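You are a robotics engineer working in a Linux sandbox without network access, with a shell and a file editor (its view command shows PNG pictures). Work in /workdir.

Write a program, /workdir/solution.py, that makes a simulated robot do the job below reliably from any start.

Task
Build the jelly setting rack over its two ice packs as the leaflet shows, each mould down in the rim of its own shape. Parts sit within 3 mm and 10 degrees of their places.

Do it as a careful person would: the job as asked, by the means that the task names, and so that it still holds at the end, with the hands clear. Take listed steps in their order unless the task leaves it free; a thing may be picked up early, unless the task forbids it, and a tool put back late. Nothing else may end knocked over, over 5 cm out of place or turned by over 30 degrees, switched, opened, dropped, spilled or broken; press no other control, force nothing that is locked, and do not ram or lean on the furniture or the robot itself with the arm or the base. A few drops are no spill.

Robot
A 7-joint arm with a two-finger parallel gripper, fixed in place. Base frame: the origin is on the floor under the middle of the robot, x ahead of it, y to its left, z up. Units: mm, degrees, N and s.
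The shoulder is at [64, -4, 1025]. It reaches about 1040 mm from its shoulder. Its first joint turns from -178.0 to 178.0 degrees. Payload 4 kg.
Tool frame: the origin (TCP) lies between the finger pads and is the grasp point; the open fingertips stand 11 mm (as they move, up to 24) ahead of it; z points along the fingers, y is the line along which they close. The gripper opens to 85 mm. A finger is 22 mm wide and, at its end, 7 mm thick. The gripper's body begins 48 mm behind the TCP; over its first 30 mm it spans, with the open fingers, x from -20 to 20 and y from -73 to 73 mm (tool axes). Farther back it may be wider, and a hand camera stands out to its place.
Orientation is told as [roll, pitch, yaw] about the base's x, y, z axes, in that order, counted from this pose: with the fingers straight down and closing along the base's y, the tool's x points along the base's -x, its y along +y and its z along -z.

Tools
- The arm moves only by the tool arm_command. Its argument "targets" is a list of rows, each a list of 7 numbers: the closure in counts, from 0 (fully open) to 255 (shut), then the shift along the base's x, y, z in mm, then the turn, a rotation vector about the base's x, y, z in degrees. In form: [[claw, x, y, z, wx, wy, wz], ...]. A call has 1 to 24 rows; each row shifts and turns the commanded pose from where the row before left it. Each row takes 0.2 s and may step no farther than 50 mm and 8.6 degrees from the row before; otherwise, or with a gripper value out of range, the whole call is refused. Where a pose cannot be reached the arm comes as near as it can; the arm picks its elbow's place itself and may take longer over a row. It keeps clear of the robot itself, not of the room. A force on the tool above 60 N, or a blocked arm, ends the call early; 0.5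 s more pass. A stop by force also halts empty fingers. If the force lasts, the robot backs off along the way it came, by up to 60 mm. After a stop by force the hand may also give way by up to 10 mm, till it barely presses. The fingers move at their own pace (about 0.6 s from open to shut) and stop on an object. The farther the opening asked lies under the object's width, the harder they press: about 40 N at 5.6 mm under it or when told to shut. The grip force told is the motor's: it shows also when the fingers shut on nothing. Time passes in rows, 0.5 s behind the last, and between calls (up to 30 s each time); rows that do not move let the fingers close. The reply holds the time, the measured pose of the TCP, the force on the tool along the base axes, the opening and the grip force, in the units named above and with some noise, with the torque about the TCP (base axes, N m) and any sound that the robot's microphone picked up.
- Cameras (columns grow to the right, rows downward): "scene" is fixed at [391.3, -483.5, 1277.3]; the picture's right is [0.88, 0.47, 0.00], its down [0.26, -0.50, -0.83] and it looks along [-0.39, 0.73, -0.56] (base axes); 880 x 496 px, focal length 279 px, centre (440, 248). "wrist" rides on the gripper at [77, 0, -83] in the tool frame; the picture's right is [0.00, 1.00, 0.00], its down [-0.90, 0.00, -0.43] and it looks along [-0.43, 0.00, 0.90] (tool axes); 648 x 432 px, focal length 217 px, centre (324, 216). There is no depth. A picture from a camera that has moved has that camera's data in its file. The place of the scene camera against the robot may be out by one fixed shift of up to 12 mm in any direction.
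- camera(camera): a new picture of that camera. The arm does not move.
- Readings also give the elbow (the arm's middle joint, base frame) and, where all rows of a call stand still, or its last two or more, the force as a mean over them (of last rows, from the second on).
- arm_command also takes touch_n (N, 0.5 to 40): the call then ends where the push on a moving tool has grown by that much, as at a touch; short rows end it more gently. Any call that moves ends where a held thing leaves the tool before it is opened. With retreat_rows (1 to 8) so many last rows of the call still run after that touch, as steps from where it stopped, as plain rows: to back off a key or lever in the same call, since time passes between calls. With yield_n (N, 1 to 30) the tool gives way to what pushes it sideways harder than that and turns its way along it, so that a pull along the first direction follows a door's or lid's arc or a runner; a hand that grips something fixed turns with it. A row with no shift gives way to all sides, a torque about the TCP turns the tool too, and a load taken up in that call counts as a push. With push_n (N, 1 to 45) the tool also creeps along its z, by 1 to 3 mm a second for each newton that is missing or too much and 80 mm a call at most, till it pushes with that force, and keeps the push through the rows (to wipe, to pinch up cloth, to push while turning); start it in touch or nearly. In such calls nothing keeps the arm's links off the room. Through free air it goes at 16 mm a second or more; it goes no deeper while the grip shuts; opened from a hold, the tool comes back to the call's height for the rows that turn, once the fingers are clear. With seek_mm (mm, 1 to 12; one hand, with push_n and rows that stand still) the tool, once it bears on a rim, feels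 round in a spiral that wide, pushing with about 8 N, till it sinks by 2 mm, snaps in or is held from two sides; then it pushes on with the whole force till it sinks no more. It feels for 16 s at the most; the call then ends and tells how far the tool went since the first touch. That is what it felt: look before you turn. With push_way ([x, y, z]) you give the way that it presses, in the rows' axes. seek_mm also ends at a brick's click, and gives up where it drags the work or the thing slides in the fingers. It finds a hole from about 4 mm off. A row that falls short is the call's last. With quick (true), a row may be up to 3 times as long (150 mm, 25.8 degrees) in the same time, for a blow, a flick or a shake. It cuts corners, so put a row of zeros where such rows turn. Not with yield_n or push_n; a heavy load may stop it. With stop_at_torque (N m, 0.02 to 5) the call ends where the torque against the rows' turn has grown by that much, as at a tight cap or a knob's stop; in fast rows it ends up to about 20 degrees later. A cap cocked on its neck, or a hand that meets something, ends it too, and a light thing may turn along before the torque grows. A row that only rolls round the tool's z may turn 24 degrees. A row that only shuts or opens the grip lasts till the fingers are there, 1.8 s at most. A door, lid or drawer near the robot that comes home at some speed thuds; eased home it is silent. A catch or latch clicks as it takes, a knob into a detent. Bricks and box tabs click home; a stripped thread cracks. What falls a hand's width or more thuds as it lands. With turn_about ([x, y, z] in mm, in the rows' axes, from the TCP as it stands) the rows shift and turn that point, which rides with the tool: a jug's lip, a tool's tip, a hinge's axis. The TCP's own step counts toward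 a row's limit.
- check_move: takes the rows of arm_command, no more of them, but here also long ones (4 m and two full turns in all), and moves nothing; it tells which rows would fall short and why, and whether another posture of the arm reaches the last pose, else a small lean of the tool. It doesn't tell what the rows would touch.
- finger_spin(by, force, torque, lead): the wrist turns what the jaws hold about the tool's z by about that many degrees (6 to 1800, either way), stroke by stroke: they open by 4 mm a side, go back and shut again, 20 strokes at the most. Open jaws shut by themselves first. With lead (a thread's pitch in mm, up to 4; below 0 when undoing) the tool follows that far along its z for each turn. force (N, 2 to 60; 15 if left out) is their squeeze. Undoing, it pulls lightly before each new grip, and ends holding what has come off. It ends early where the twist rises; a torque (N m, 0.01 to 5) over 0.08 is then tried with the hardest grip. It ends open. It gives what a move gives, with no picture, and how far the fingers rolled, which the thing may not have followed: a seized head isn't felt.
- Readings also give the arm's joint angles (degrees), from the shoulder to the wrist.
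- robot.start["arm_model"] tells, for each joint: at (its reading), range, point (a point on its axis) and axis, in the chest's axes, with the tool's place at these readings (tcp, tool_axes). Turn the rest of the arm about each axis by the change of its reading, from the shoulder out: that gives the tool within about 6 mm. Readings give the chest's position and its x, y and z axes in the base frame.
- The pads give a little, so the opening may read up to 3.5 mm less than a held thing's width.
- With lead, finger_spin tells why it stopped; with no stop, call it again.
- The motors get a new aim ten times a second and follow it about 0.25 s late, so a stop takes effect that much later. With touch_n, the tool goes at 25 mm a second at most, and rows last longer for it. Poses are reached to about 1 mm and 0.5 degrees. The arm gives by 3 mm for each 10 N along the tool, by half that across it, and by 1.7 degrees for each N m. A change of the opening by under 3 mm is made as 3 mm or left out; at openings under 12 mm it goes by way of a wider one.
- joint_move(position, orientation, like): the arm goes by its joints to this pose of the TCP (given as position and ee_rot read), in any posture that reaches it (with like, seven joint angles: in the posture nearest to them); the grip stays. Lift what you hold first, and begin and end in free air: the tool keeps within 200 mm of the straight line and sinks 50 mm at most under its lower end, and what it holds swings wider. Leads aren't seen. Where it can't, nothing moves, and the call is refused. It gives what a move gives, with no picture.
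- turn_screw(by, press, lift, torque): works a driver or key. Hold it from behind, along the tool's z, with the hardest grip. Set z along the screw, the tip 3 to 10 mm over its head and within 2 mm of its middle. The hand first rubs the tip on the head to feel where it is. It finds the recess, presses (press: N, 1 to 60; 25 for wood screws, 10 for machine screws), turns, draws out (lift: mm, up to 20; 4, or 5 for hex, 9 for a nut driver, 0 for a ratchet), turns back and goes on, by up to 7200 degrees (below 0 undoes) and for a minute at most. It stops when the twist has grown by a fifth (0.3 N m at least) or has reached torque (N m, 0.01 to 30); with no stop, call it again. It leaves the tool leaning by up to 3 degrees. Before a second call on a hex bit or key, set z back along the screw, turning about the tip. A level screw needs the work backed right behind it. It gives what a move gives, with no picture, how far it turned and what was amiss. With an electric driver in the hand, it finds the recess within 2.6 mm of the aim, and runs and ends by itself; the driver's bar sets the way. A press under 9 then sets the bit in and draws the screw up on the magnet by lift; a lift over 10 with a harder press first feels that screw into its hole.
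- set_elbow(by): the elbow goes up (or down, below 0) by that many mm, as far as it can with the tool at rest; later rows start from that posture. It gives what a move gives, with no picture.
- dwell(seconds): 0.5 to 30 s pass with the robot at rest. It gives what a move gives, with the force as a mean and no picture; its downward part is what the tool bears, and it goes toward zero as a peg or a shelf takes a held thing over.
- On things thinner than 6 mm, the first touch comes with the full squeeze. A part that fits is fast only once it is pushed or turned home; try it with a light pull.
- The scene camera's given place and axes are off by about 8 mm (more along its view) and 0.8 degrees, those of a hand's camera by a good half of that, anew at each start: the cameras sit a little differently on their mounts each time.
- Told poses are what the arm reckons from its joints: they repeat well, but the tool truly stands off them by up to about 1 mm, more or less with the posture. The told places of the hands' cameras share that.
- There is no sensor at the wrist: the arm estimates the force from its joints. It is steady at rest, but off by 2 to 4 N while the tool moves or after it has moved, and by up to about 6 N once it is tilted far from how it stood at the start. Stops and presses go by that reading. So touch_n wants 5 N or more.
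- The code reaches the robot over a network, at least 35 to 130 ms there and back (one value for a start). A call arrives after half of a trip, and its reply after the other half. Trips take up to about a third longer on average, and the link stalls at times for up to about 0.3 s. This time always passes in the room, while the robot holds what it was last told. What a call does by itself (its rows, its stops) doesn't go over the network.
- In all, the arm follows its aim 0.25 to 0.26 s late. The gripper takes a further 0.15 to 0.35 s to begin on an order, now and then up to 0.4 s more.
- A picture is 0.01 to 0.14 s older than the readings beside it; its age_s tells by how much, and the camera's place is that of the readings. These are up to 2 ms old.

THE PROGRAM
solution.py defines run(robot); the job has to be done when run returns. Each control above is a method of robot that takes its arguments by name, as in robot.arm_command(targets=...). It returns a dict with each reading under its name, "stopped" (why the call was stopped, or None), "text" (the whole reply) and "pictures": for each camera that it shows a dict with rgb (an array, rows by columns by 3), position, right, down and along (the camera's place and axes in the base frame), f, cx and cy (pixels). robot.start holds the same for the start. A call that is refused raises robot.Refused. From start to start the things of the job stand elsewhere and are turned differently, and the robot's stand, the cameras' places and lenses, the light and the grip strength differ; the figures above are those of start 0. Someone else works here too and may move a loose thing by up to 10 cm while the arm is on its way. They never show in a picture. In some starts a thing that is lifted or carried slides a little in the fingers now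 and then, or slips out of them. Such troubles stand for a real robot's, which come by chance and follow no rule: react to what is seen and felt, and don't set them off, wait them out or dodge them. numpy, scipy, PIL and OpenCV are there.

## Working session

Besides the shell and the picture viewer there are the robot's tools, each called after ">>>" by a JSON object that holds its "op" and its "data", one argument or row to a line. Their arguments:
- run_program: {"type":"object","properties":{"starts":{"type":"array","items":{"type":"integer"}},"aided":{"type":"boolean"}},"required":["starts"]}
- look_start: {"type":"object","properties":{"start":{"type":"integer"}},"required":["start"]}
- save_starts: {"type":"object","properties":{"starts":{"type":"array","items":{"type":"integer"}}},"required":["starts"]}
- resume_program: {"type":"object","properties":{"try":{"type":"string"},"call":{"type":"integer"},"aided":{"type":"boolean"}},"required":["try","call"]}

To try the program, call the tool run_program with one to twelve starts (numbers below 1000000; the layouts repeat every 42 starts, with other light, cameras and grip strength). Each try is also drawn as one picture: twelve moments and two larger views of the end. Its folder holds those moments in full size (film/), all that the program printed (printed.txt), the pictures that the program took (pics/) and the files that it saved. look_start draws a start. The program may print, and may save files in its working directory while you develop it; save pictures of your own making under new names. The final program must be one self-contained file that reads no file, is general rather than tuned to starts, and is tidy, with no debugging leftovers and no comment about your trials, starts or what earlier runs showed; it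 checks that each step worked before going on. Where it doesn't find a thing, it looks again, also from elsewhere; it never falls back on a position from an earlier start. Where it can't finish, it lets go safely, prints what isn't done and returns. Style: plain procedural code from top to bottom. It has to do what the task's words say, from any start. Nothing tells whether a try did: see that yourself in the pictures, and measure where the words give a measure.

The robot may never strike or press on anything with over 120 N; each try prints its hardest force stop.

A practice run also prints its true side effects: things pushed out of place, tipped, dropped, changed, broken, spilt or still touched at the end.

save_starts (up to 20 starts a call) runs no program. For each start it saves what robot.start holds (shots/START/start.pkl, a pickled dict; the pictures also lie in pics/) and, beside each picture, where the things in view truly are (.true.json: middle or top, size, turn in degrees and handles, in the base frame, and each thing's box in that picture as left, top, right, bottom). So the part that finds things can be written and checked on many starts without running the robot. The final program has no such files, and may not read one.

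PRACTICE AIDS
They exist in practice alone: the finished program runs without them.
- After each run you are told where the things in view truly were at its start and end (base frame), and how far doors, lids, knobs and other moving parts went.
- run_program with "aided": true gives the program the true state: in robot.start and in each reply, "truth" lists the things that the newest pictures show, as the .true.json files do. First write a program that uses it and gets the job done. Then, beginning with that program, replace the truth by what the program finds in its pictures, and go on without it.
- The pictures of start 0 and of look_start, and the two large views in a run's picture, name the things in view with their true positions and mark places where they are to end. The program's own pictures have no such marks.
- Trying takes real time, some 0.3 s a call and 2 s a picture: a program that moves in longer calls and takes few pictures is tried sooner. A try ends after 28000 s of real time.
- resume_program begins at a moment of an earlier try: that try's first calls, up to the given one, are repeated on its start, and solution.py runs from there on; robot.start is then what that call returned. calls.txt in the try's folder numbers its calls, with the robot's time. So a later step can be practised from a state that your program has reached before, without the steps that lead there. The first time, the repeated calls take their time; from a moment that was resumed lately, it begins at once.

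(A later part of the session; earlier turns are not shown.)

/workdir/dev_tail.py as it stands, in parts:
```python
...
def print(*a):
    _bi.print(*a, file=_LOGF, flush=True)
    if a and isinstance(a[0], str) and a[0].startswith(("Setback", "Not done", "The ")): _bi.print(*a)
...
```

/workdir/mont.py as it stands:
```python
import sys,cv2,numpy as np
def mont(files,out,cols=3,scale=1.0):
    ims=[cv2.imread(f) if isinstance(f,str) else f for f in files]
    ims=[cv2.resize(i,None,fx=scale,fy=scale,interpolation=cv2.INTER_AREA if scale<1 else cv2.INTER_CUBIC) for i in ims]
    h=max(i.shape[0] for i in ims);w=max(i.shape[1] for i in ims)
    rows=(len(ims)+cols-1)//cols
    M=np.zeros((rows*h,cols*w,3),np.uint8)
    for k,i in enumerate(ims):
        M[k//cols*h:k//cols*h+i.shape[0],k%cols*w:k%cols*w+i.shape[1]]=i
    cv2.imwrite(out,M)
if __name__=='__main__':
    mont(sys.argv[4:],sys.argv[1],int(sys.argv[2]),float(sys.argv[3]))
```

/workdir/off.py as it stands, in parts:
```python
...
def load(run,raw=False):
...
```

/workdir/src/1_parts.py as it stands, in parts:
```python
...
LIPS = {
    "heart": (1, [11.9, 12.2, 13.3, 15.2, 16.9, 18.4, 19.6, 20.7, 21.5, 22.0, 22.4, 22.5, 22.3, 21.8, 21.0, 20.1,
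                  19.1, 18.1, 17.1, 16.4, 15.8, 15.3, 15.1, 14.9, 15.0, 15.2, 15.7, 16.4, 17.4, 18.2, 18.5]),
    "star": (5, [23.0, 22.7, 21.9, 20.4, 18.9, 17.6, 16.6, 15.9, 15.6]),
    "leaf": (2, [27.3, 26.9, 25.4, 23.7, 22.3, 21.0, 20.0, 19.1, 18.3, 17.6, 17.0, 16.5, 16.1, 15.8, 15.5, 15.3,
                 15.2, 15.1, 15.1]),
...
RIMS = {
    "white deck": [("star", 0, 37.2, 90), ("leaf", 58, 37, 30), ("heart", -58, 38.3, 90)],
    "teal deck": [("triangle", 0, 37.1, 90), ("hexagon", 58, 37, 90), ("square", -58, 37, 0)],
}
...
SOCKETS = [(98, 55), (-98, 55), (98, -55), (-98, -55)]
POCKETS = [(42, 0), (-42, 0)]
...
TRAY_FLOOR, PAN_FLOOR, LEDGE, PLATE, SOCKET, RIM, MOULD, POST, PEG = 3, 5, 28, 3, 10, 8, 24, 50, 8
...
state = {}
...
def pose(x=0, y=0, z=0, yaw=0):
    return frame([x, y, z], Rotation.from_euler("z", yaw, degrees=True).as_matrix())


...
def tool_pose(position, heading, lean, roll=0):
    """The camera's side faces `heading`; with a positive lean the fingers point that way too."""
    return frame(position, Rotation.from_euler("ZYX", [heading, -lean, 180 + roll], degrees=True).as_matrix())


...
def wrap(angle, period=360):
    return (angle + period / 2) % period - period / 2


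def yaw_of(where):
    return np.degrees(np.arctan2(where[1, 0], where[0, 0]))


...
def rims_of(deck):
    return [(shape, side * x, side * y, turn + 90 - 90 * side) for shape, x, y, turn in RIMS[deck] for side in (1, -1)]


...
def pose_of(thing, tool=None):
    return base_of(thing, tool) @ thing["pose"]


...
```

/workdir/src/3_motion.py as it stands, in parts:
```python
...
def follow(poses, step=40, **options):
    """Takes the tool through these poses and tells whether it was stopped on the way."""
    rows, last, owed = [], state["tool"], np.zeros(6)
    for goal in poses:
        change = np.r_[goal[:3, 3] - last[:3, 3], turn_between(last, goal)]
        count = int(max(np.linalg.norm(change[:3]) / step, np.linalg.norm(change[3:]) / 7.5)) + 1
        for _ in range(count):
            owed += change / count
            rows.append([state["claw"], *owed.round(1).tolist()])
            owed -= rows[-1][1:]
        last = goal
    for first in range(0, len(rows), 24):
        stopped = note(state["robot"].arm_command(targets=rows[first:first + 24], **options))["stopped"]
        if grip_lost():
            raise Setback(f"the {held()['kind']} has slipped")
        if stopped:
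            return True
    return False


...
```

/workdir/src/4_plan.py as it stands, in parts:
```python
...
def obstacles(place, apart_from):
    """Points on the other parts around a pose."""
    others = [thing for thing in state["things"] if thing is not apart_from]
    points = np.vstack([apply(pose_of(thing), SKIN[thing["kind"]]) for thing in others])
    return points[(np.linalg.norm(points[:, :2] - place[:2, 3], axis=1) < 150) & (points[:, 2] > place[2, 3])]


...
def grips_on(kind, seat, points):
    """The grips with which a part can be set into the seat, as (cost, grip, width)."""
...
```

```bash
cd /workdir && awk '$2>430 && $2<700' runs/029_start23/calls.txt | tr '\n' ';' | sed 's/arm_command/A/g; s/camera/C/g'; echo; ls runs/029_start23/pics | sed -n '1,6p;200,260p' | tr '\n' ' '; cat runs/029_start23/pics/$(ls runs/029_start23/pics | grep json | sed -n 100p); cat show.py; cat dev_tail.py
```

```text
268 431.3 s A;269 431.4 s C;270 432.7 s A;271 434.5 s A;272 435.6 s A;273 438.1 s A;274 438.2 s C;275 439.9 s A;276 440.7 s A;277 440.8 s C;278 444.2 s A;279 445.0 s A;280 445.1 s C;281 446.1 s A;282 450.0 s A;283 451.3 s A;284 453.0 s A;285 456.8 s A;286 460.3 s A;287 460.3 s C;288 461.6 s A;289 463.4 s A;290 464.9 s A;291 466.6 s A;292 466.7 s C;293 468.3 s A;294 469.1 s A;295 469.1 s C;296 472.6 s A;297 473.5 s A;298 473.6 s C;299 477.5 s A;300 478.7 s A;301 480.2 s A;302 482.4 s A;303 485.0 s A;304 485.0 s C;305 486.5 s A;306 487.3 s A;307 488.0 s A;308 490.0 s A;309 491.5 s A;310 493.2 s A;311 493.3 s C;312 495.6 s A;313 497.1 s A;314 497.2 s C;315 501.1 s A;316 501.8 s A;317 501.9 s C;318 505.1 s A;319 505.8 s A;320 505.9 s C;321 512.5 s A;322 513.3 s A;323 513.3 s C;324 517.5 s A;325 523.0 s A;326 525.0 s A;327 525.7 s A;328 527.3 s A;329 527.3 s C;330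 529.2 s A;331 530.1 s A;332 530.1 s C;333 534.0 s A;334 539.4 s A;335 541.4 s A;336 542.1 s A;337 543.7 s A;338 543.8 s C;339 544.6 s A;340 544.7 s C;341 548.5 s A;342 554.0 s A;343 555.9 s A;344 556.7 s A;345 558.3 s A;346 558.3 s C;347 560.5 s A;348 561.3 s A;349 561.4 s C;350 565.4 s A;351 570.8 s A;352 572.8 s A;353 573.5 s A;354 575.1 s A;355 575.2 s C;356 578.6 s A;357 579.4 s A;358 579.4 s C;359 582.6 s A;360 583.4 s A;361 583.5 s C;362 588.6 s A;363 589.4 s A;364 589.6 s C;365 592.8 s A;366 593.7 s A;367 593.8 s C;368 614.8 s A;369 618.9 s A;370 619.7 s A;371 619.8 s C;372 623.3 s A;373 624.0 s A;374 624.1 s C;375 627.3 s A;376 628.1 s A;377 628.1 s C;378 633.5 s A;379 634.3 s A;380 634.4 s C;381 639.7 s A;382 640.7 s A;383 641.5 s A;384 641.5 s C;385 646.9 s A;386 648.4 s A;387 648.5 s C;388 651.4 s A;389 652.2 s A;390 652.2 s C;391 656.4 s A;392 657.2 s A;393 657.3 s C;394 690.8 s A;395 691.6 s A;396 691.7 s C;397 695.0 s A;398 695.8 s A;399 695.9 s C;400 698.2 s A;
000_scene.json 000_scene.png 000_wrist.json 000_wrist.png 005_wrist.json 005_wrist.png 474_wrist.png 477_wrist.json 477_wrist.png 481_wrist.json 481_wrist.png 485_wrist.json 485_wrist.png 488_wrist.json 488_wrist.png 491_wrist.json 491_wrist.png 494_wrist.json 494_wrist.png 499_wrist.json 499_wrist.png 502_wrist.json 502_wrist.png 505_wrist.json 505_wrist.png 508_wrist.json 508_wrist.png 511_wrist.json 511_wrist.png 516_wrist.json 516_wrist.png 519_wrist.json 519_wrist.png 522_wrist.json 522_wrist.png 525_wrist.json 525_wrist.png 529_wrist.json 529_wrist.png 532_wrist.json 532_wrist.png 535_wrist.json 535_wrist.png 538_wrist.json 538_wrist.png 543_wrist.json 543_wrist.png 546_wrist.json 546_wrist.png 549_wrist.json 549_wrist.png 552_wrist.json 552_wrist.png 555_wrist.json 555_wrist.png 559_wrist.json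 559_wrist.png 562_wrist.json 562_wrist.png 566_wrist.json 566_wrist.png 569_wrist.json 569_wrist.png 573_wrist.json 573_wrist.png 576_wrist.json 576_wrist.png {"position": [640.4, -109.3, 989.6], "right": [0.0004, -1.0, -0.0], "down": [-1.0, -0.0004, 0.0097], "along": [-0.0097, 0.0, -1.0], "f": 217.1, "cx": 324.0, "cy": 216.0, "age_s": 0.027}from off import *
V=load(sys.argv[1]); ims=[]
box=tuple(map(int,sys.argv[3].split(','))) if len(sys.argv)>3 else (0,0,648,432)
s=float(sys.argv[4]) if len(sys.argv)>4 else 1
for i in map(int,sys.argv[2].split(',')): ims.append(overlay(V[i],[],box,s))
mont(ims,'view/a.png',int(sys.argv[5]) if len(sys.argv)>5 else 2,1)


# ---- development logging
import pickle as _pk, time as _tm
_look, _run, _LOG, _LAST = look, run, [], {}
import builtins as _bi
_LOGF = open("log.txt", "w")
def print(*a):
    _bi.print(*a, file=_LOGF, flush=True)
    if a and isinstance(a[0], str) and a[0].startswith(("Setback", "Not done", "The ")): _bi.print(*a)
def _snap():
    ths = state["things"]
    ix = lambda o: o if o is None or isinstance(o, str) else next(i for i, t in enumerate(ths) if t is o)
    return [(t["kind"], ix(t["on"]), t["pose"].copy()) for t in ths]
def look():
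    v = _look()
    _LOG.append({k: v[k] for k in v if k != "rgb"} | {"view": v if len(_LOG) < 8 else {"camera": v["camera"]}, "truth": _LAST.get("truth"), "things": _snap(), "time": _LAST.get("time")})
    v["n"] = len(_LOG) - 1
    h = held()
    if h and _LAST.get("truth"):
        tr = _LAST["truth"]; tr = tr["things"] if isinstance(tr, dict) else tr
        pts = SKIN[h["kind"]]; w = pose_of(h)
        c = apply(w, (pts.min(0) + pts.max(0)) / 2)
        t = min(tr, key=lambda t: np.linalg.norm(np.array(t["centre"]) - c))
        print("    TRUE", t["name"], (state["tool"][:3, :3].T @ (np.array(t["centre"]) - c)).round(1), "yaw %.0f" % wrap(t["yaw"] - yaw_of(w), 360 / FOLD[h["kind"]] if h["kind"] != "heart" else 90), "tilt", t["tilt"], "mine %.1f" % tilt_of(w), v["n"])
    return v
class _Spy:
    def __init__(s, r): s.r = r
    def __getattr__(s, n):
        f = getattr(s.r, n)
        if n != "camera": return f
        def g(**k):
            r = f(**k); _LAST.update(truth=r.get("truth"), time=r.get("time")); return r
        return g
def sp(w): return '(%.1f %.1f %.1f y%.1f t%.1f)'%(*w[:3,3],yaw_of(w),tilt_of(w))
def run(robot):
    t0 = _tm.time()
    try:
        _run(_Spy(robot))
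    finally:
        print("real seconds", _tm.time() - t0, "cpu", _tm.process_time(), "sim", _LAST.get("time"))
        for m in _LOG:
            m["camera"] = m.pop("view")["camera"]
        _pk.dump({"views": _LOG, "state": {k: v for k, v in state.items() if k != "robot"}}, open("meta.pkl", "wb"))
def rel(a, b): return '[%.1f %.1f %.1f | %.1f %.1f %.1f]' % (*(state["tool"][:3,:3].T @ (b[:3,3]-a[:3,3])), *(state["tool"][:3,:3].T @ turn_between(a, b)))
```

```bash
cd /workdir && python3 -c "
from PIL import Image
a=[Image.open('runs/029_start23/film/'+n) for n in ('05_338s.png','06_469s.png','07_648s.png','08_863s.png')]
print(a[0].size)
w,h=a[0].size
o=Image.new('RGB',(2*w,2*h))
for i,x in enumerate(a): o.paste(x,((i%2)*w,(i//2)*h))
o.save('view/a.png')"
```

```text
(640, 400)
```

View /workdir/view/a.png

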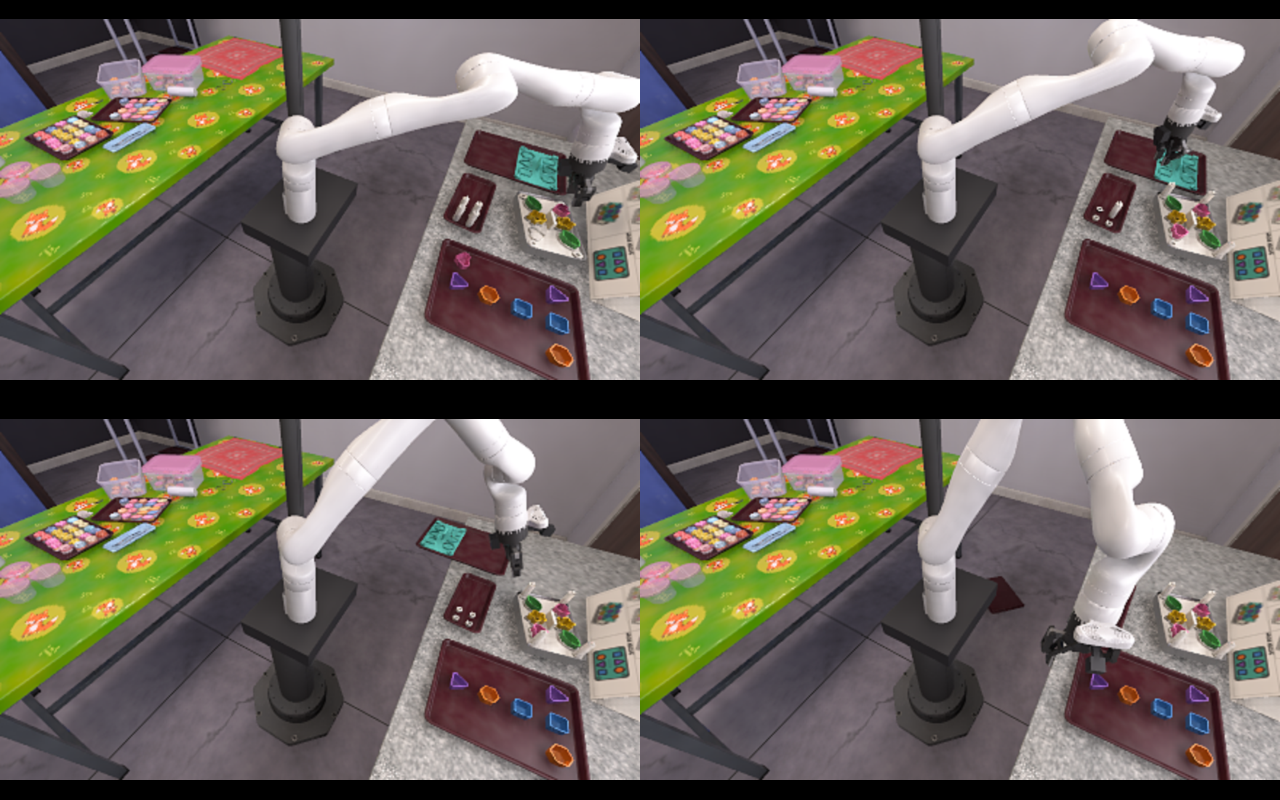

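```bash
cd /workdir && cp -r src src_v8; cat off.py | head -40; ls shots | tr '\n' ' '; python3 - <<'E'
import json,glob,numpy as np
for s in sorted(map(int,[d.split('/')[-1] for d in glob.glob('/workdir/shots/*')])):
    T={}
    for f in glob.glob(f'/workdir/shots/{s}/**/*.true.json',recursive=True):
        j=json.load(open(f)); j=j['things'] if isinstance(j,dict) else j
        for t in j:
            if t['name'] in('ice pan','mould deck'): T[tuple(t['centre'])]=(t['name'],t['yaw'])
    print(s,[(n[0][:3],c[:2],n[1]) for c,n in T.items()])
E
```

```text
import pickle,sys,glob,time,json
import numpy as np
np.set_printoptions(suppress=True,linewidth=200,precision=2)
exec(''.join(open(f).read() for f in sorted(glob.glob('/workdir/src/[0-9]_*.py'))))
from mont import mont
def oldview(r):
    p=r['pictures']['wrist']
    l,_,rr=np.linalg.svd(np.stack([p['right'],p['down'],p['along']],1)); told=frame(p['position'],l@rr)
    s,c=np.sin(np.radians(25.53)),np.cos(np.radians(25.53))
    nom=frame(CAMERA_IN_TOOL,np.array([[0,1,0],[-c,0,-s],[-s,0,c]]).T)
    return dict(rgb=p['rgb'].astype(np.float32)/255*state['balance'],told=told,camera=told@state['mount'],f=p['f'],centre=np.array([p['cx'],p['cy']])-.5,tool=told@np.linalg.inv(nom),opening=r['state']['gripper_width'] if 'state' in r else 85)
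def load(run,raw=False):
    d=glob.glob('/workdir/runs/'+run)[0]
    m=pickle.load(open(d+'/meta.pkl','rb'))
    files=[f for f in sorted(glob.glob(d+'/pics/*_wrist.png'),key=lambda f:int(f.split('/')[-1].split('_')[0])) if not f.endswith('/000_wrist.png')]
    assert len(files)==len(m['views']),(len(files),len(m['views']))
    state.clear()
    if raw: state.update(balance=np.ones(3,np.float32),mount=np.eye(4),counter=740,things=[])
    else: state.update(m['state'])
    for v,f in zip(m['views'],files):
        v['file']=f; v['rgb']=cv2.imread(f)[:,:,::-1].astype(np.float32)/255*state['balance']
        if raw: v['camera']=v['told']
    return m['views']
def overlay(view,items,box=None,s=3):
    im=np.clip(view['rgb'][:,:,::-1]*255,0,255).astype(np.uint8)
    x0,y0,x1,y1=(0,0,648,432) if box is None else box
    im=cv2.resize(im[y0:y1,x0:x1],None,fx=s,fy=s,interpolation=cv2.INTER_CUBIC)
    for th,w in items:
        e=visible_edges(view,th,w)
        for q in project(view,apply(w,e['points'])):
            cv2.circle(im,tuple(np.rint(((q-[x0,y0]+.5)*s-.5)*16).astype(int)),14,(0,0,255) if th['kind'] not in('heart','hexagon') else (0,255,0),-1,cv2.LINE_AA,4)
    return im
def sp(w): return '(%.1f %.1f %.1f y%.1f t%.1f)'%(*w[:3,3],yaw_of(w),tilt_of(w))
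state.update(balance=np.ones(3,np.float32),mount=np.eye(4),counter=740,things=[],bumps=[])
def calibrated(s):
    v=load(f'006_start{s}',True); st,cams=pickle.load(open('/workdir/cal_all.pkl','rb'))[s]
    state.update(st); state['things']=[]; state['bumps']=[]
    for x,c in zip(v,cams): x['camera']=c; x['rgb']*=state['balance']
    return v
def truth(s):
0 1 10 11 12 13 14 15 16 17 18 19 2 3 4 42 43 44 45 46 47 48 49 5 6 7 8 9 0 [('ice', (690.0, 289.0), -92.0), ('mou', (530.0, 621.0), -100.0), ('mou', (684.0, 595.0), -100.0)]
1 [('ice', (535.0, 265.0), -88.0), ('mou', (437.0, 617.0), -95.0), ('mou', (592.0, 604.0), -95.0)]
2 [('ice', (694.0, 302.0), 90.0), ('mou', (496.0, 652.0), -92.0), ('mou', (652.0, 647.0), -92.0)]
3 [('ice', (671.0, 285.0), -99.0), ('mou', (526.0, 580.0), -93.0), ('mou', (681.0, 572.0), -93.0)]
4 [('ice', (668.0, 314.0), -103.0), ('mou', (525.0, 646.0), -85.0), ('mou', (680.0, 660.0), -85.0)]
5 [('ice', (686.0, 295.0), -92.0), ('mou', (528.0, 584.0), -88.0), ('mou', (684.0, 590.0), -88.0)]
6 [('ice', (632.0, 273.0), -84.0), ('mou', (441.0, 605.0), -91.0), ('mou', (597.0, 603.0), -91.0)]
7 [('ice', (701.0, 218.0), -86.0), ('mou', (571.0, 518.0), -87.0), ('mou', (727.0, 527.0), -87.0)]
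8 [('ice', (712.0, 272.0), -79.0), ('mou', (587.0, 612.0), -93.0), ('mou', (743.0, 604.0), -93.0)]
9 [('ice', (730.0, 272.0), -89.0), ('mou', (568.0, 583.0), -92.0), ('mou', (724.0, 576.0), -92.0)]
10 [('ice', (576.0, 311.0), -98.0), ('mou', (430.0, 651.0), -84.0), ('mou', (585.0, 668.0), -84.0)]
11 [('ice', (643.0, 337.0), -79.0), ('mou', (472.0, 668.0), -93.0), ('mou', (627.0, 660.0), -93.0)]
12 [('ice', (597.0, 325.0), -91.0), ('mou', (491.0, 670.0), -91.0), ('mou', (647.0, 668.0), -91.0)]
13 [('ice', (627.0, 175.0), -77.0), ('mou', (458.0, 505.0), -93.0), ('mou', (614.0, 496.0), -93.0)]
14 [('ice', (622.0, 235.0), -109.0), ('mou', (488.0, 565.0), -90.0), ('mou', (644.0, 565.0), -90.0)]
15 [('ice', (622.0, 215.0), -105.0), ('mou', (472.0, 548.0), -91.0), ('mou', (628.0, 546.0), -91.0)]
16 [('ice', (691.0, 180.0), -84.0), ('mou', (572.0, 465.0), -90.0), ('mou', (728.0, 464.0), -90.0)]
17 [('ice', (564.0, 342.0), -90.0), ('mou', (398.0, 644.0), -94.0), ('mou', (554.0, 634.0), -94.0)]
18 [('ice', (749.0, 204.0), -99.0), ('mou', (541.0, 524.0), -91.0), ('mou', (697.0, 521.0), -91.0)]
19 [('ice', (701.0, 206.0), -92.0), ('mou', (491.0, 536.0), -91.0), ('mou', (647.0, 532.0), -91.0)]
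42 [('ice', (690.0, 289.0), -92.0), ('mou', (530.0, 621.0), -100.0), ('mou', (684.0, 595.0), -100.0)]
43 [('ice', (535.0, 265.0), -88.0), ('mou', (437.0, 617.0), -95.0), ('mou', (592.0, 604.0), -95.0)]
44 [('ice', (695.0, 301.0), 90.0), ('mou', (496.0, 652.0), -92.0), ('mou', (652.0, 647.0), -92.0)]
45 [('ice', (671.0, 285.0), -99.0), ('mou', (526.0, 580.0), -93.0), ('mou', (681.0, 572.0), -93.0)]
46 [('ice', (668.0, 314.0), -103.0), ('mou', (525.0, 646.0), -85.0), ('mou', (680.0, 660.0), -85.0)]
47 [('ice', (686.0, 295.0), -92.0), ('mou', (528.0, 584.0), -88.0), ('mou', (684.0, 590.0), -88.0)]
48 [('ice', (633.0, 273.0), -84.0), ('mou', (441.0, 604.0), -91.0), ('mou', (597.0, 602.0), -91.0)]
49 [('ice', (701.0, 218.0), -85.0), ('mou', (571.0, 518.0), -87.0), ('mou', (727.0, 527.0), -87.0)]
```

```bash
cd /workdir && ls runs/029_start23/pics | grep png | sed -n '86,116p' | tr '\n' ' '; python3 -c "
from PIL import Image
import os
n=[f for f in sorted(os.listdir('runs/029_start23/pics')) if f.endswith('png') and 322<=int(f[:3])<=358]
print(n)
a=[Image.open('runs/029_start23/pics/'+f) for f in n[:6]]
w,h=a[0].size
o=Image.new('RGB',(2*w,3*h))
for i,x in enumerate(a): o.paste(x,((i%2)*w,(i//2)*h))
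o.save('view/a.png')"
```

```text
423_wrist.png 427_wrist.png 431_wrist.png 434_wrist.png 437_wrist.png 441_wrist.png 444_wrist.png 448_wrist.png 454_wrist.png 457_wrist.png 460_wrist.png 464_wrist.png 467_wrist.png 471_wrist.png 474_wrist.png 477_wrist.png 481_wrist.png 485_wrist.png 488_wrist.png 491_wrist.png 494_wrist.png 499_wrist.png 502_wrist.png 505_wrist.png 508_wrist.png 511_wrist.png 516_wrist.png 519_wrist.png 522_wrist.png 525_wrist.png 529_wrist.png ['324_wrist.png', '329_wrist.png', '333_wrist.png', '336_wrist.png', '342_wrist.png', '349_wrist.png', '353_wrist.png', '356_wrist.png']
```

View /workdir/view/a.png

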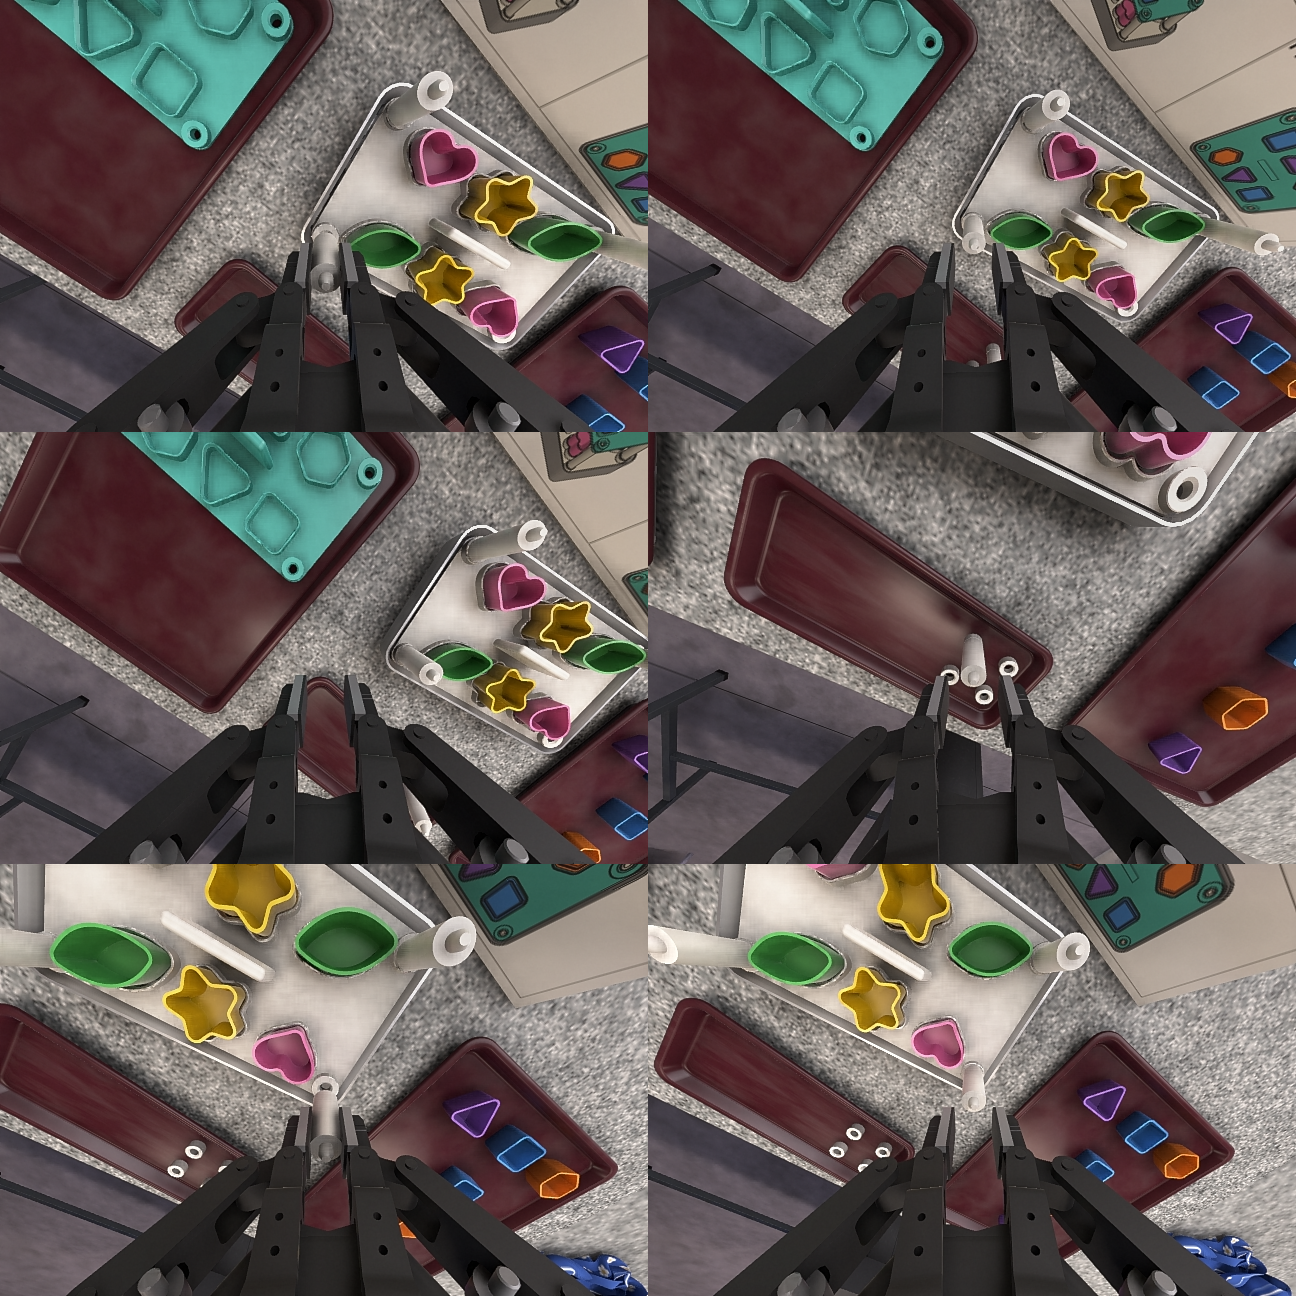

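```bash
cd /workdir && cat > t22.py <<'E'
from off import *
def scene(x,y,yaw):
    state.update(things=[],counter=740,tool=tool_pose([600,200,950],0,0),opening=85,claw=0)
    T=state['things']; pan={'kind':'pan','on':None,'pose':pose(x,y,740,yaw)}; T.append(pan); res={}
    def step(kind,sup,seat,name=None):
        where=pose_of(sup)@seat
        c=min(g[0] for g in grips_on(kind,where,obstacles(where,None)))
        res[kind]=max(res.get(kind,0),c); th={'kind':kind,'on':sup,'pose':seat}; T.append(th); return th
    far=lambda sup,seats: sorted(seats,key=lambda s:-np.linalg.norm((pose_of(sup)@s)[:2,3]))
    for s in far(pan,[pose(a,b,PAN_FLOOR) for a,b in POCKETS]): step('pack',pan,s)
    w=step('white deck',pan,pose(z=LEDGE))
    def rims(d):
        for shape,*_ in RIMS[d['kind']]:
            for s in far(d,[pose(a,b,PLATE,t) for n,a,b,t in rims_of(d['kind']) if n==shape]): step(shape,d,s)
    rims(w)
    for s in far(w,[pose(a,b,SOCKET) for a,b in SOCKETS]): step('post',w,s)
    t=step('teal deck',w,pose(z=SOCKET+POST)); rims(t)
    return res
if __name__=='__main__':
  for p in [(743,312,-80),(743,312,-90),(749,204,-99),(730,272,-89),(712,272,-79),(760,330,-72),(760,330,-90),(760,330,-108),(780,350,-70),(780,350,-110),(780,200,-70),(800,330,-80),(510,170,-70),(510,170,-110),(510,350,-110)]:
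    print(p,{k:round(float(v),1) for k,v in scene(*p).items()})
E
python3 t22.py; python3 -c "
from PIL import Image
import os
n=[f for f in sorted(os.listdir('runs/029_start23/pics')) if f.endswith('png') and 359<=int(f[:3])<=412]
print(n)
a=[Image.open('runs/029_start23/pics/'+f) for f in n[3:9]]
w,h=a[0].size
o=Image.new('RGB',(2*w,3*h))
for i,x in enumerate(a): o.paste(x,((i%2)*w,(i//2)*h))
o.save('view/a.png')"
```

```text
(743, 312, -80) {'pack': 0.3, 'white deck': 4.4, 'star': 0.6, 'leaf': 4.1, 'heart': 1.6, 'post': 0.9, 'teal deck': inf, 'triangle': 6.1, 'hexagon': 0.8, 'square': 1.0}
(743, 312, -90) {'pack': 0.3, 'white deck': 1.2, 'star': 0.6, 'leaf': 4.8, 'heart': 1.5, 'post': 1.1, 'teal deck': 1.6, 'triangle': 5.3, 'hexagon': 0.5, 'square': 1.0}
(749, 204, -99) {'pack': 0.2, 'white deck': 0.4, 'star': 0.4, 'leaf': 3.0, 'heart': 1.1, 'post': 0.8, 'teal deck': 0.6, 'triangle': 2.8, 'hexagon': 0.3, 'square': 0.7}
(730, 272, -89) {'pack': 0.1, 'white deck': 0.6, 'star': 0.5, 'leaf': 2.8, 'heart': 1.3, 'post': 0.8, 'teal deck': 0.9, 'triangle': 3.7, 'hexagon': 0.3, 'square': 0.7}
(712, 272, -79) {'pack': 0.1, 'white deck': 0.6, 'star': 0.4, 'leaf': 1.0, 'heart': 1.1, 'post': 0.5, 'teal deck': 1.1, 'triangle': 2.2, 'hexagon': 0.3, 'square': 0.6}
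(760, 330, -72) {'pack': 0.3, 'white deck': inf, 'star': 0.7, 'leaf': 4.3, 'heart': 1.8, 'post': 1.1, 'teal deck': inf, 'triangle': inf, 'hexagon': 1.2, 'square': 1.0}
(760, 330, -90) {'pack': 0.5, 'white deck': 2.3, 'star': 0.6, 'leaf': inf, 'heart': 1.7, 'post': 1.5, 'teal deck': 2.9, 'triangle': inf, 'hexagon': 0.8, 'square': 1.5}
(760, 330, -108) {'pack': 1.1, 'white deck': 0.8, 'star': 0.6, 'leaf': 6.0, 'heart': 1.6, 'post': 1.6, 'teal deck': 1.0, 'triangle': 2.9, 'hexagon': 0.9, 'square': 4.3}
(780, 350, -70) {'pack': 0.5, 'white deck': inf, 'star': 1.0, 'leaf': 5.5, 'heart': 2.3, 'post': 1.5, 'teal deck': inf, 'triangle': inf, 'hexagon': 1.5, 'square': 1.5}
(780, 350, -110) {'pack': 1.9, 'white deck': 1.3, 'star': 1.0, 'leaf': inf, 'heart': 1.8, 'post': 2.1, 'teal deck': 1.3, 'triangle': 3.3, 'hexagon': 1.2, 'square': inf}
(780, 200, -70) {'pack': 0.2, 'white deck': inf, 'star': 0.6, 'leaf': 1.5, 'heart': 1.5, 'post': 0.8, 'teal deck': inf, 'triangle': 6.4, 'hexagon': 0.8, 'square': 0.7}
(800, 330, -80) {'pack': 0.8, 'white deck': inf, 'star': 1.3, 'leaf': inf, 'heart': 2.3, 'post': 1.9, 'teal deck': inf, 'triangle': inf, 'hexagon': 1.7, 'square': 1.9}
(510, 170, -70) {'pack': 0.1, 'white deck': 0.4, 'star': 0.2, 'leaf': 0.4, 'heart': 0.7, 'post': 0.0, 'teal deck': 0.4, 'triangle': 0.4, 'hexagon': 0.3, 'square': 0.4}
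(510, 170, -110) {'pack': 0.1, 'white deck': 0.2, 'star': 0.2, 'leaf': 0.7, 'heart': 0.5, 'post': 0.0, 'teal deck': 0.2, 'triangle': 0.4, 'hexagon': 0.3, 'square': 0.4}
(510, 350, -110) {'pack': 0.1, 'white deck': 0.2, 'star': 0.2, 'leaf': 0.6, 'heart': 0.5, 'post': 0.0, 'teal deck': 0.2, 'triangle': 0.4, 'hexagon': 0.3, 'square': 0.4}
['359_wrist.png', '362_wrist.png', '369_wrist.png', '372_wrist.png', '378_wrist.png', '380_wrist.png', '387_wrist.png', '390_wrist.png', '396_wrist.png', '399_wrist.png', '403_wrist.png', '406_wrist.png', '409_wrist.png']
```

View /workdir/view/a.png

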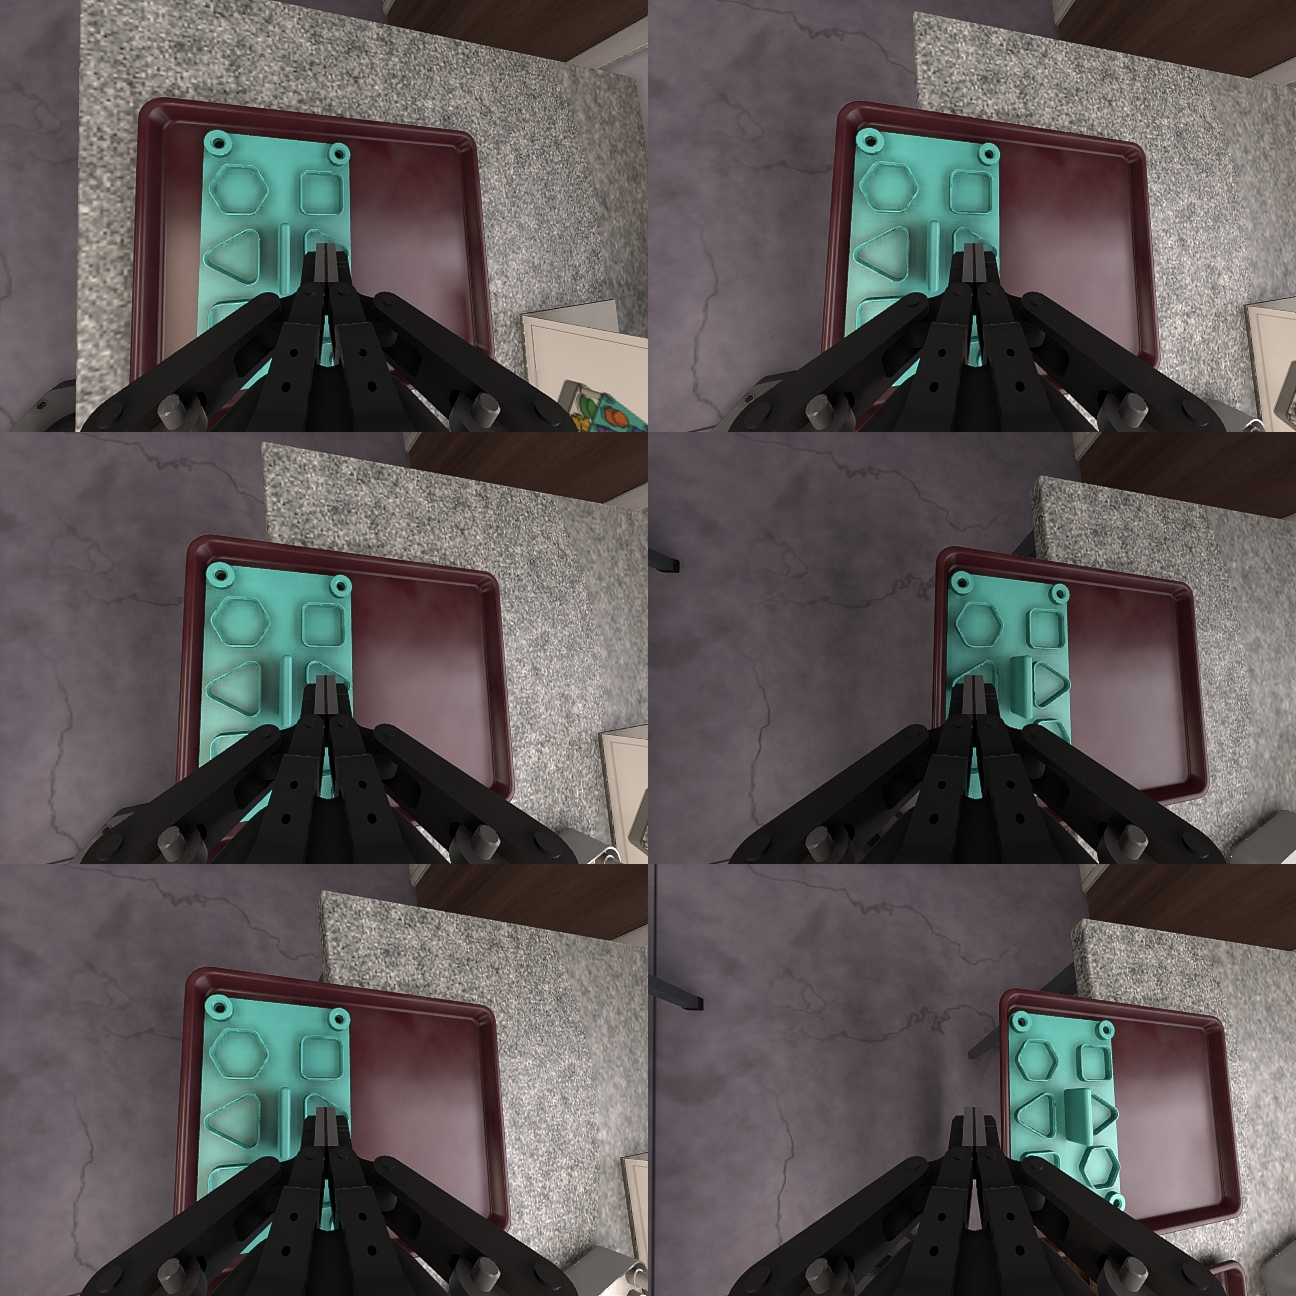

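```bash
cd /workdir && cat > t23.py <<'E'
from off import *
import re
L={}
for d in sorted(glob.glob('runs/02[2-8]*')):
    s=int(d.split('start')[1])%42
    try: m=pickle.load(open(d+'/meta.pkl','rb'))
    except Exception: continue
    for v in m['views']:
        if len(v['things'])==21: L[s]=[(k,p) for k,o,p in v['things']]; break
print(sorted(L))
pickle.dump(L,open('layouts.pkl','wb'))
rows=[]
for s,T in sorted(L.items()):
    c=lambda ks: np.mean([p[:2,3] for k,p in T if k in ks],0)
    y=lambda k: wrap(yaw_of([p for q,p in T if q==k][0])+90,180 if k!='square' else 90)
    rows.append([*c(LIPS),y('square'),*c(['pack']),y('pack'),*c(['post']),*c(RIMS),y('white deck'),*c(['pan']),y('pan')])
    print(s,np.round(rows[-1]))
R=np.array(rows); print(R.min(0).round(),R.max(0).round(),sep='\n')
o=(R[:,0:2]+R[:,3:5]+R[:,8:10]+R[:,11:13])/4
for i in (0,3,8,11): print(i,(R[:,i:i+2]-o).mean(0).round(),(R[:,i:i+2]-o).min(0).round(),(R[:,i:i+2]-o).max(0).round())
print(o.min(0),o.max(0))
E
python3 t23.py; sed -n '/^def refit_held/,/^def /p' src/2_vision.py
```

```text
[0, 1, 2, 3, 4, 5, 6, 7, 8, 9, 10, 11, 12, 13, 14, 15, 16, 17, 18, 19]
0 [608. -57.   7. 476. 331.   5. 487. 201. 607. 607. -10. 689. 288.  -2.]
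1 [515. -41.   4. 380. 320.   0. 380. 189. 515. 610.  -5. 535. 265.   2.]
2 [615.   3.  -1. 470. 382.   4. 479. 251. 574. 651.  -2. 695. 303.   0.]
3 [611. -58.   6. 491. 325.  -1. 488. 194. 603. 576.  -3. 670. 285.  -9.]
4 [611.   7.  -4. 489. 376.  -4. 481. 245. 603. 653.   5. 669. 314. -13.]
5 [607. -37.  -5. 501. 328.   1. 504. 197. 607. 587.   2. 687. 295.  -2.]
6 [559. -37.  -3. 451. 326.  -4. 443. 195. 519. 603.  -1. 632. 272.   6.]
7 [ 664. -109.    2.  529.  272.    0.  529.  140.  648.  524.    3.  701.  220.    5.]
8 [666. -58.   4. 519. 333.   5. 530. 202. 665. 609.  -3. 713. 273.  11.]
9 [660. -42.   2. 549. 324.  -6. 536. 193. 645. 579.  -3. 731. 273.   1.]
10 [503.  29.  -2. 386. 375.  -4. 376. 244. 508. 659.   6. 577. 310.  -8.]
11 [555.  14.  -3. 455. 381.  -4. 444. 250. 550. 663.  -3. 644. 337.  11.]
12 [561.  12.  -3. 413. 381.   2. 418. 250. 568. 670.  -1. 597. 326.  -1.]
13 [ 559. -165.    1.  441.  223.    3.  447.   92.  537.  500.   -3.  627.  175.   13.]
14 [560. -94.  -4. 425. 272.   2. 428. 141. 567. 566.  -0. 623. 236. -19.]
15 [569. -74.  -2. 414. 279.   6. 428. 149. 550. 547.  -1. 622. 216. -14.]
16 [ 658. -162.    6.  509.  222.    3.  516.   90.  649.  464.   -0.  691.  180.    6.]
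17 [528.   9.   0. 379. 376.   1. 381. 245. 477. 640.  -4. 564. 343.  -0.]
18 [ 672. -103.    3.  555.  280.   -5.  544.  150.  619.  522.   -1.  749.  204.   -9.]
19 [624. -96.   0. 499. 279.  -0. 499. 148. 568. 533.  -1. 699. 206.  -2.]
[ 503. -165.   -5.  379.  222.   -6.  376.   90.  477.  464.  -10.  535.  175.  -19.]
[672.  29.   7. 555. 382.   6. 544. 251. 665. 670.   6. 749. 343.  13.]
0 [  21. -333.] [   4. -350.] [  41. -314.]
3 [-108.   39.] [-125.   27.] [-89.  54.]
8 [  5. 308.] [-30. 288.] [ 33. 323.]
11 [ 82. -14.] [ 49. -33.] [106.   4.]
[486.41 176.07] [648.59 348.81]
def refit_held(thing, view):
    """Measures how a part sits in the jaws. The farther it seems to have slid, the clearer that has to show."""
    start, tool = pose_of(thing), state["tool"]
    middle = [0, 0, HOLD[thing["kind"]][0]]

    def merit(entry):
        shift = apply(entry[0], middle) - apply(start, middle)
        return entry[1] - 0.012 * np.linalg.norm(shift) - 0.03 * angle_between(start, entry[0])

    fits = [fit(thing, [view], start, FIRM)]
    for x, z in product(np.arange(-7.5, 8, 2.5), np.arange(-9, min(grip_depth(thing["kind"]), 22), 3)):
        fits.append(fit(thing, [view], pose(*tool[:3, :3] @ [x, 0, z]) @ start, SLID))
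    for _ in range(2):
        fits += [fit(thing, [view], where, SLID) for where, _ in sorted(fits, key=merit)[-3:]]
    where, quality = max(fits, key=merit)
    print("    held", thing["kind"], "firm", rel(start, fits[0][0]), "q %.2f" % fits[0][1], "slid", rel(start, where), "q %.2f" % quality, view.get("n"))  #DBG
    if quality < FAINT:
        raise Setback(f"the {thing['kind']} does not show between the fingers as it should")
    set_pose(thing, where)
```

```bash
cd /workdir && python3 -c "
from PIL import Image
a=Image.open('runs/029_start23/pics/409_wrist.png') 
b=Image.open('runs/029_start23/pics/403_wrist.png').crop((300,100,480,330)).resize((720,920),Image.LANCZOS)
c=Image.open('runs/029_start23/pics/342_wrist.png').crop((140,30,300,140)).resize((640,440),Image.LANCZOS)
d=Image.open('runs/029_start23/pics/390_wrist.png').crop((320,190,440,310)).resize((480,480),Image.LANCZOS)
o=Image.new('RGB',(1360,920)); o.paste(b,(0,0)); o.paste(c,(720,0)); o.paste(d,(720,440)); o.save('view/a.png')"
```

```text
(no output)
```

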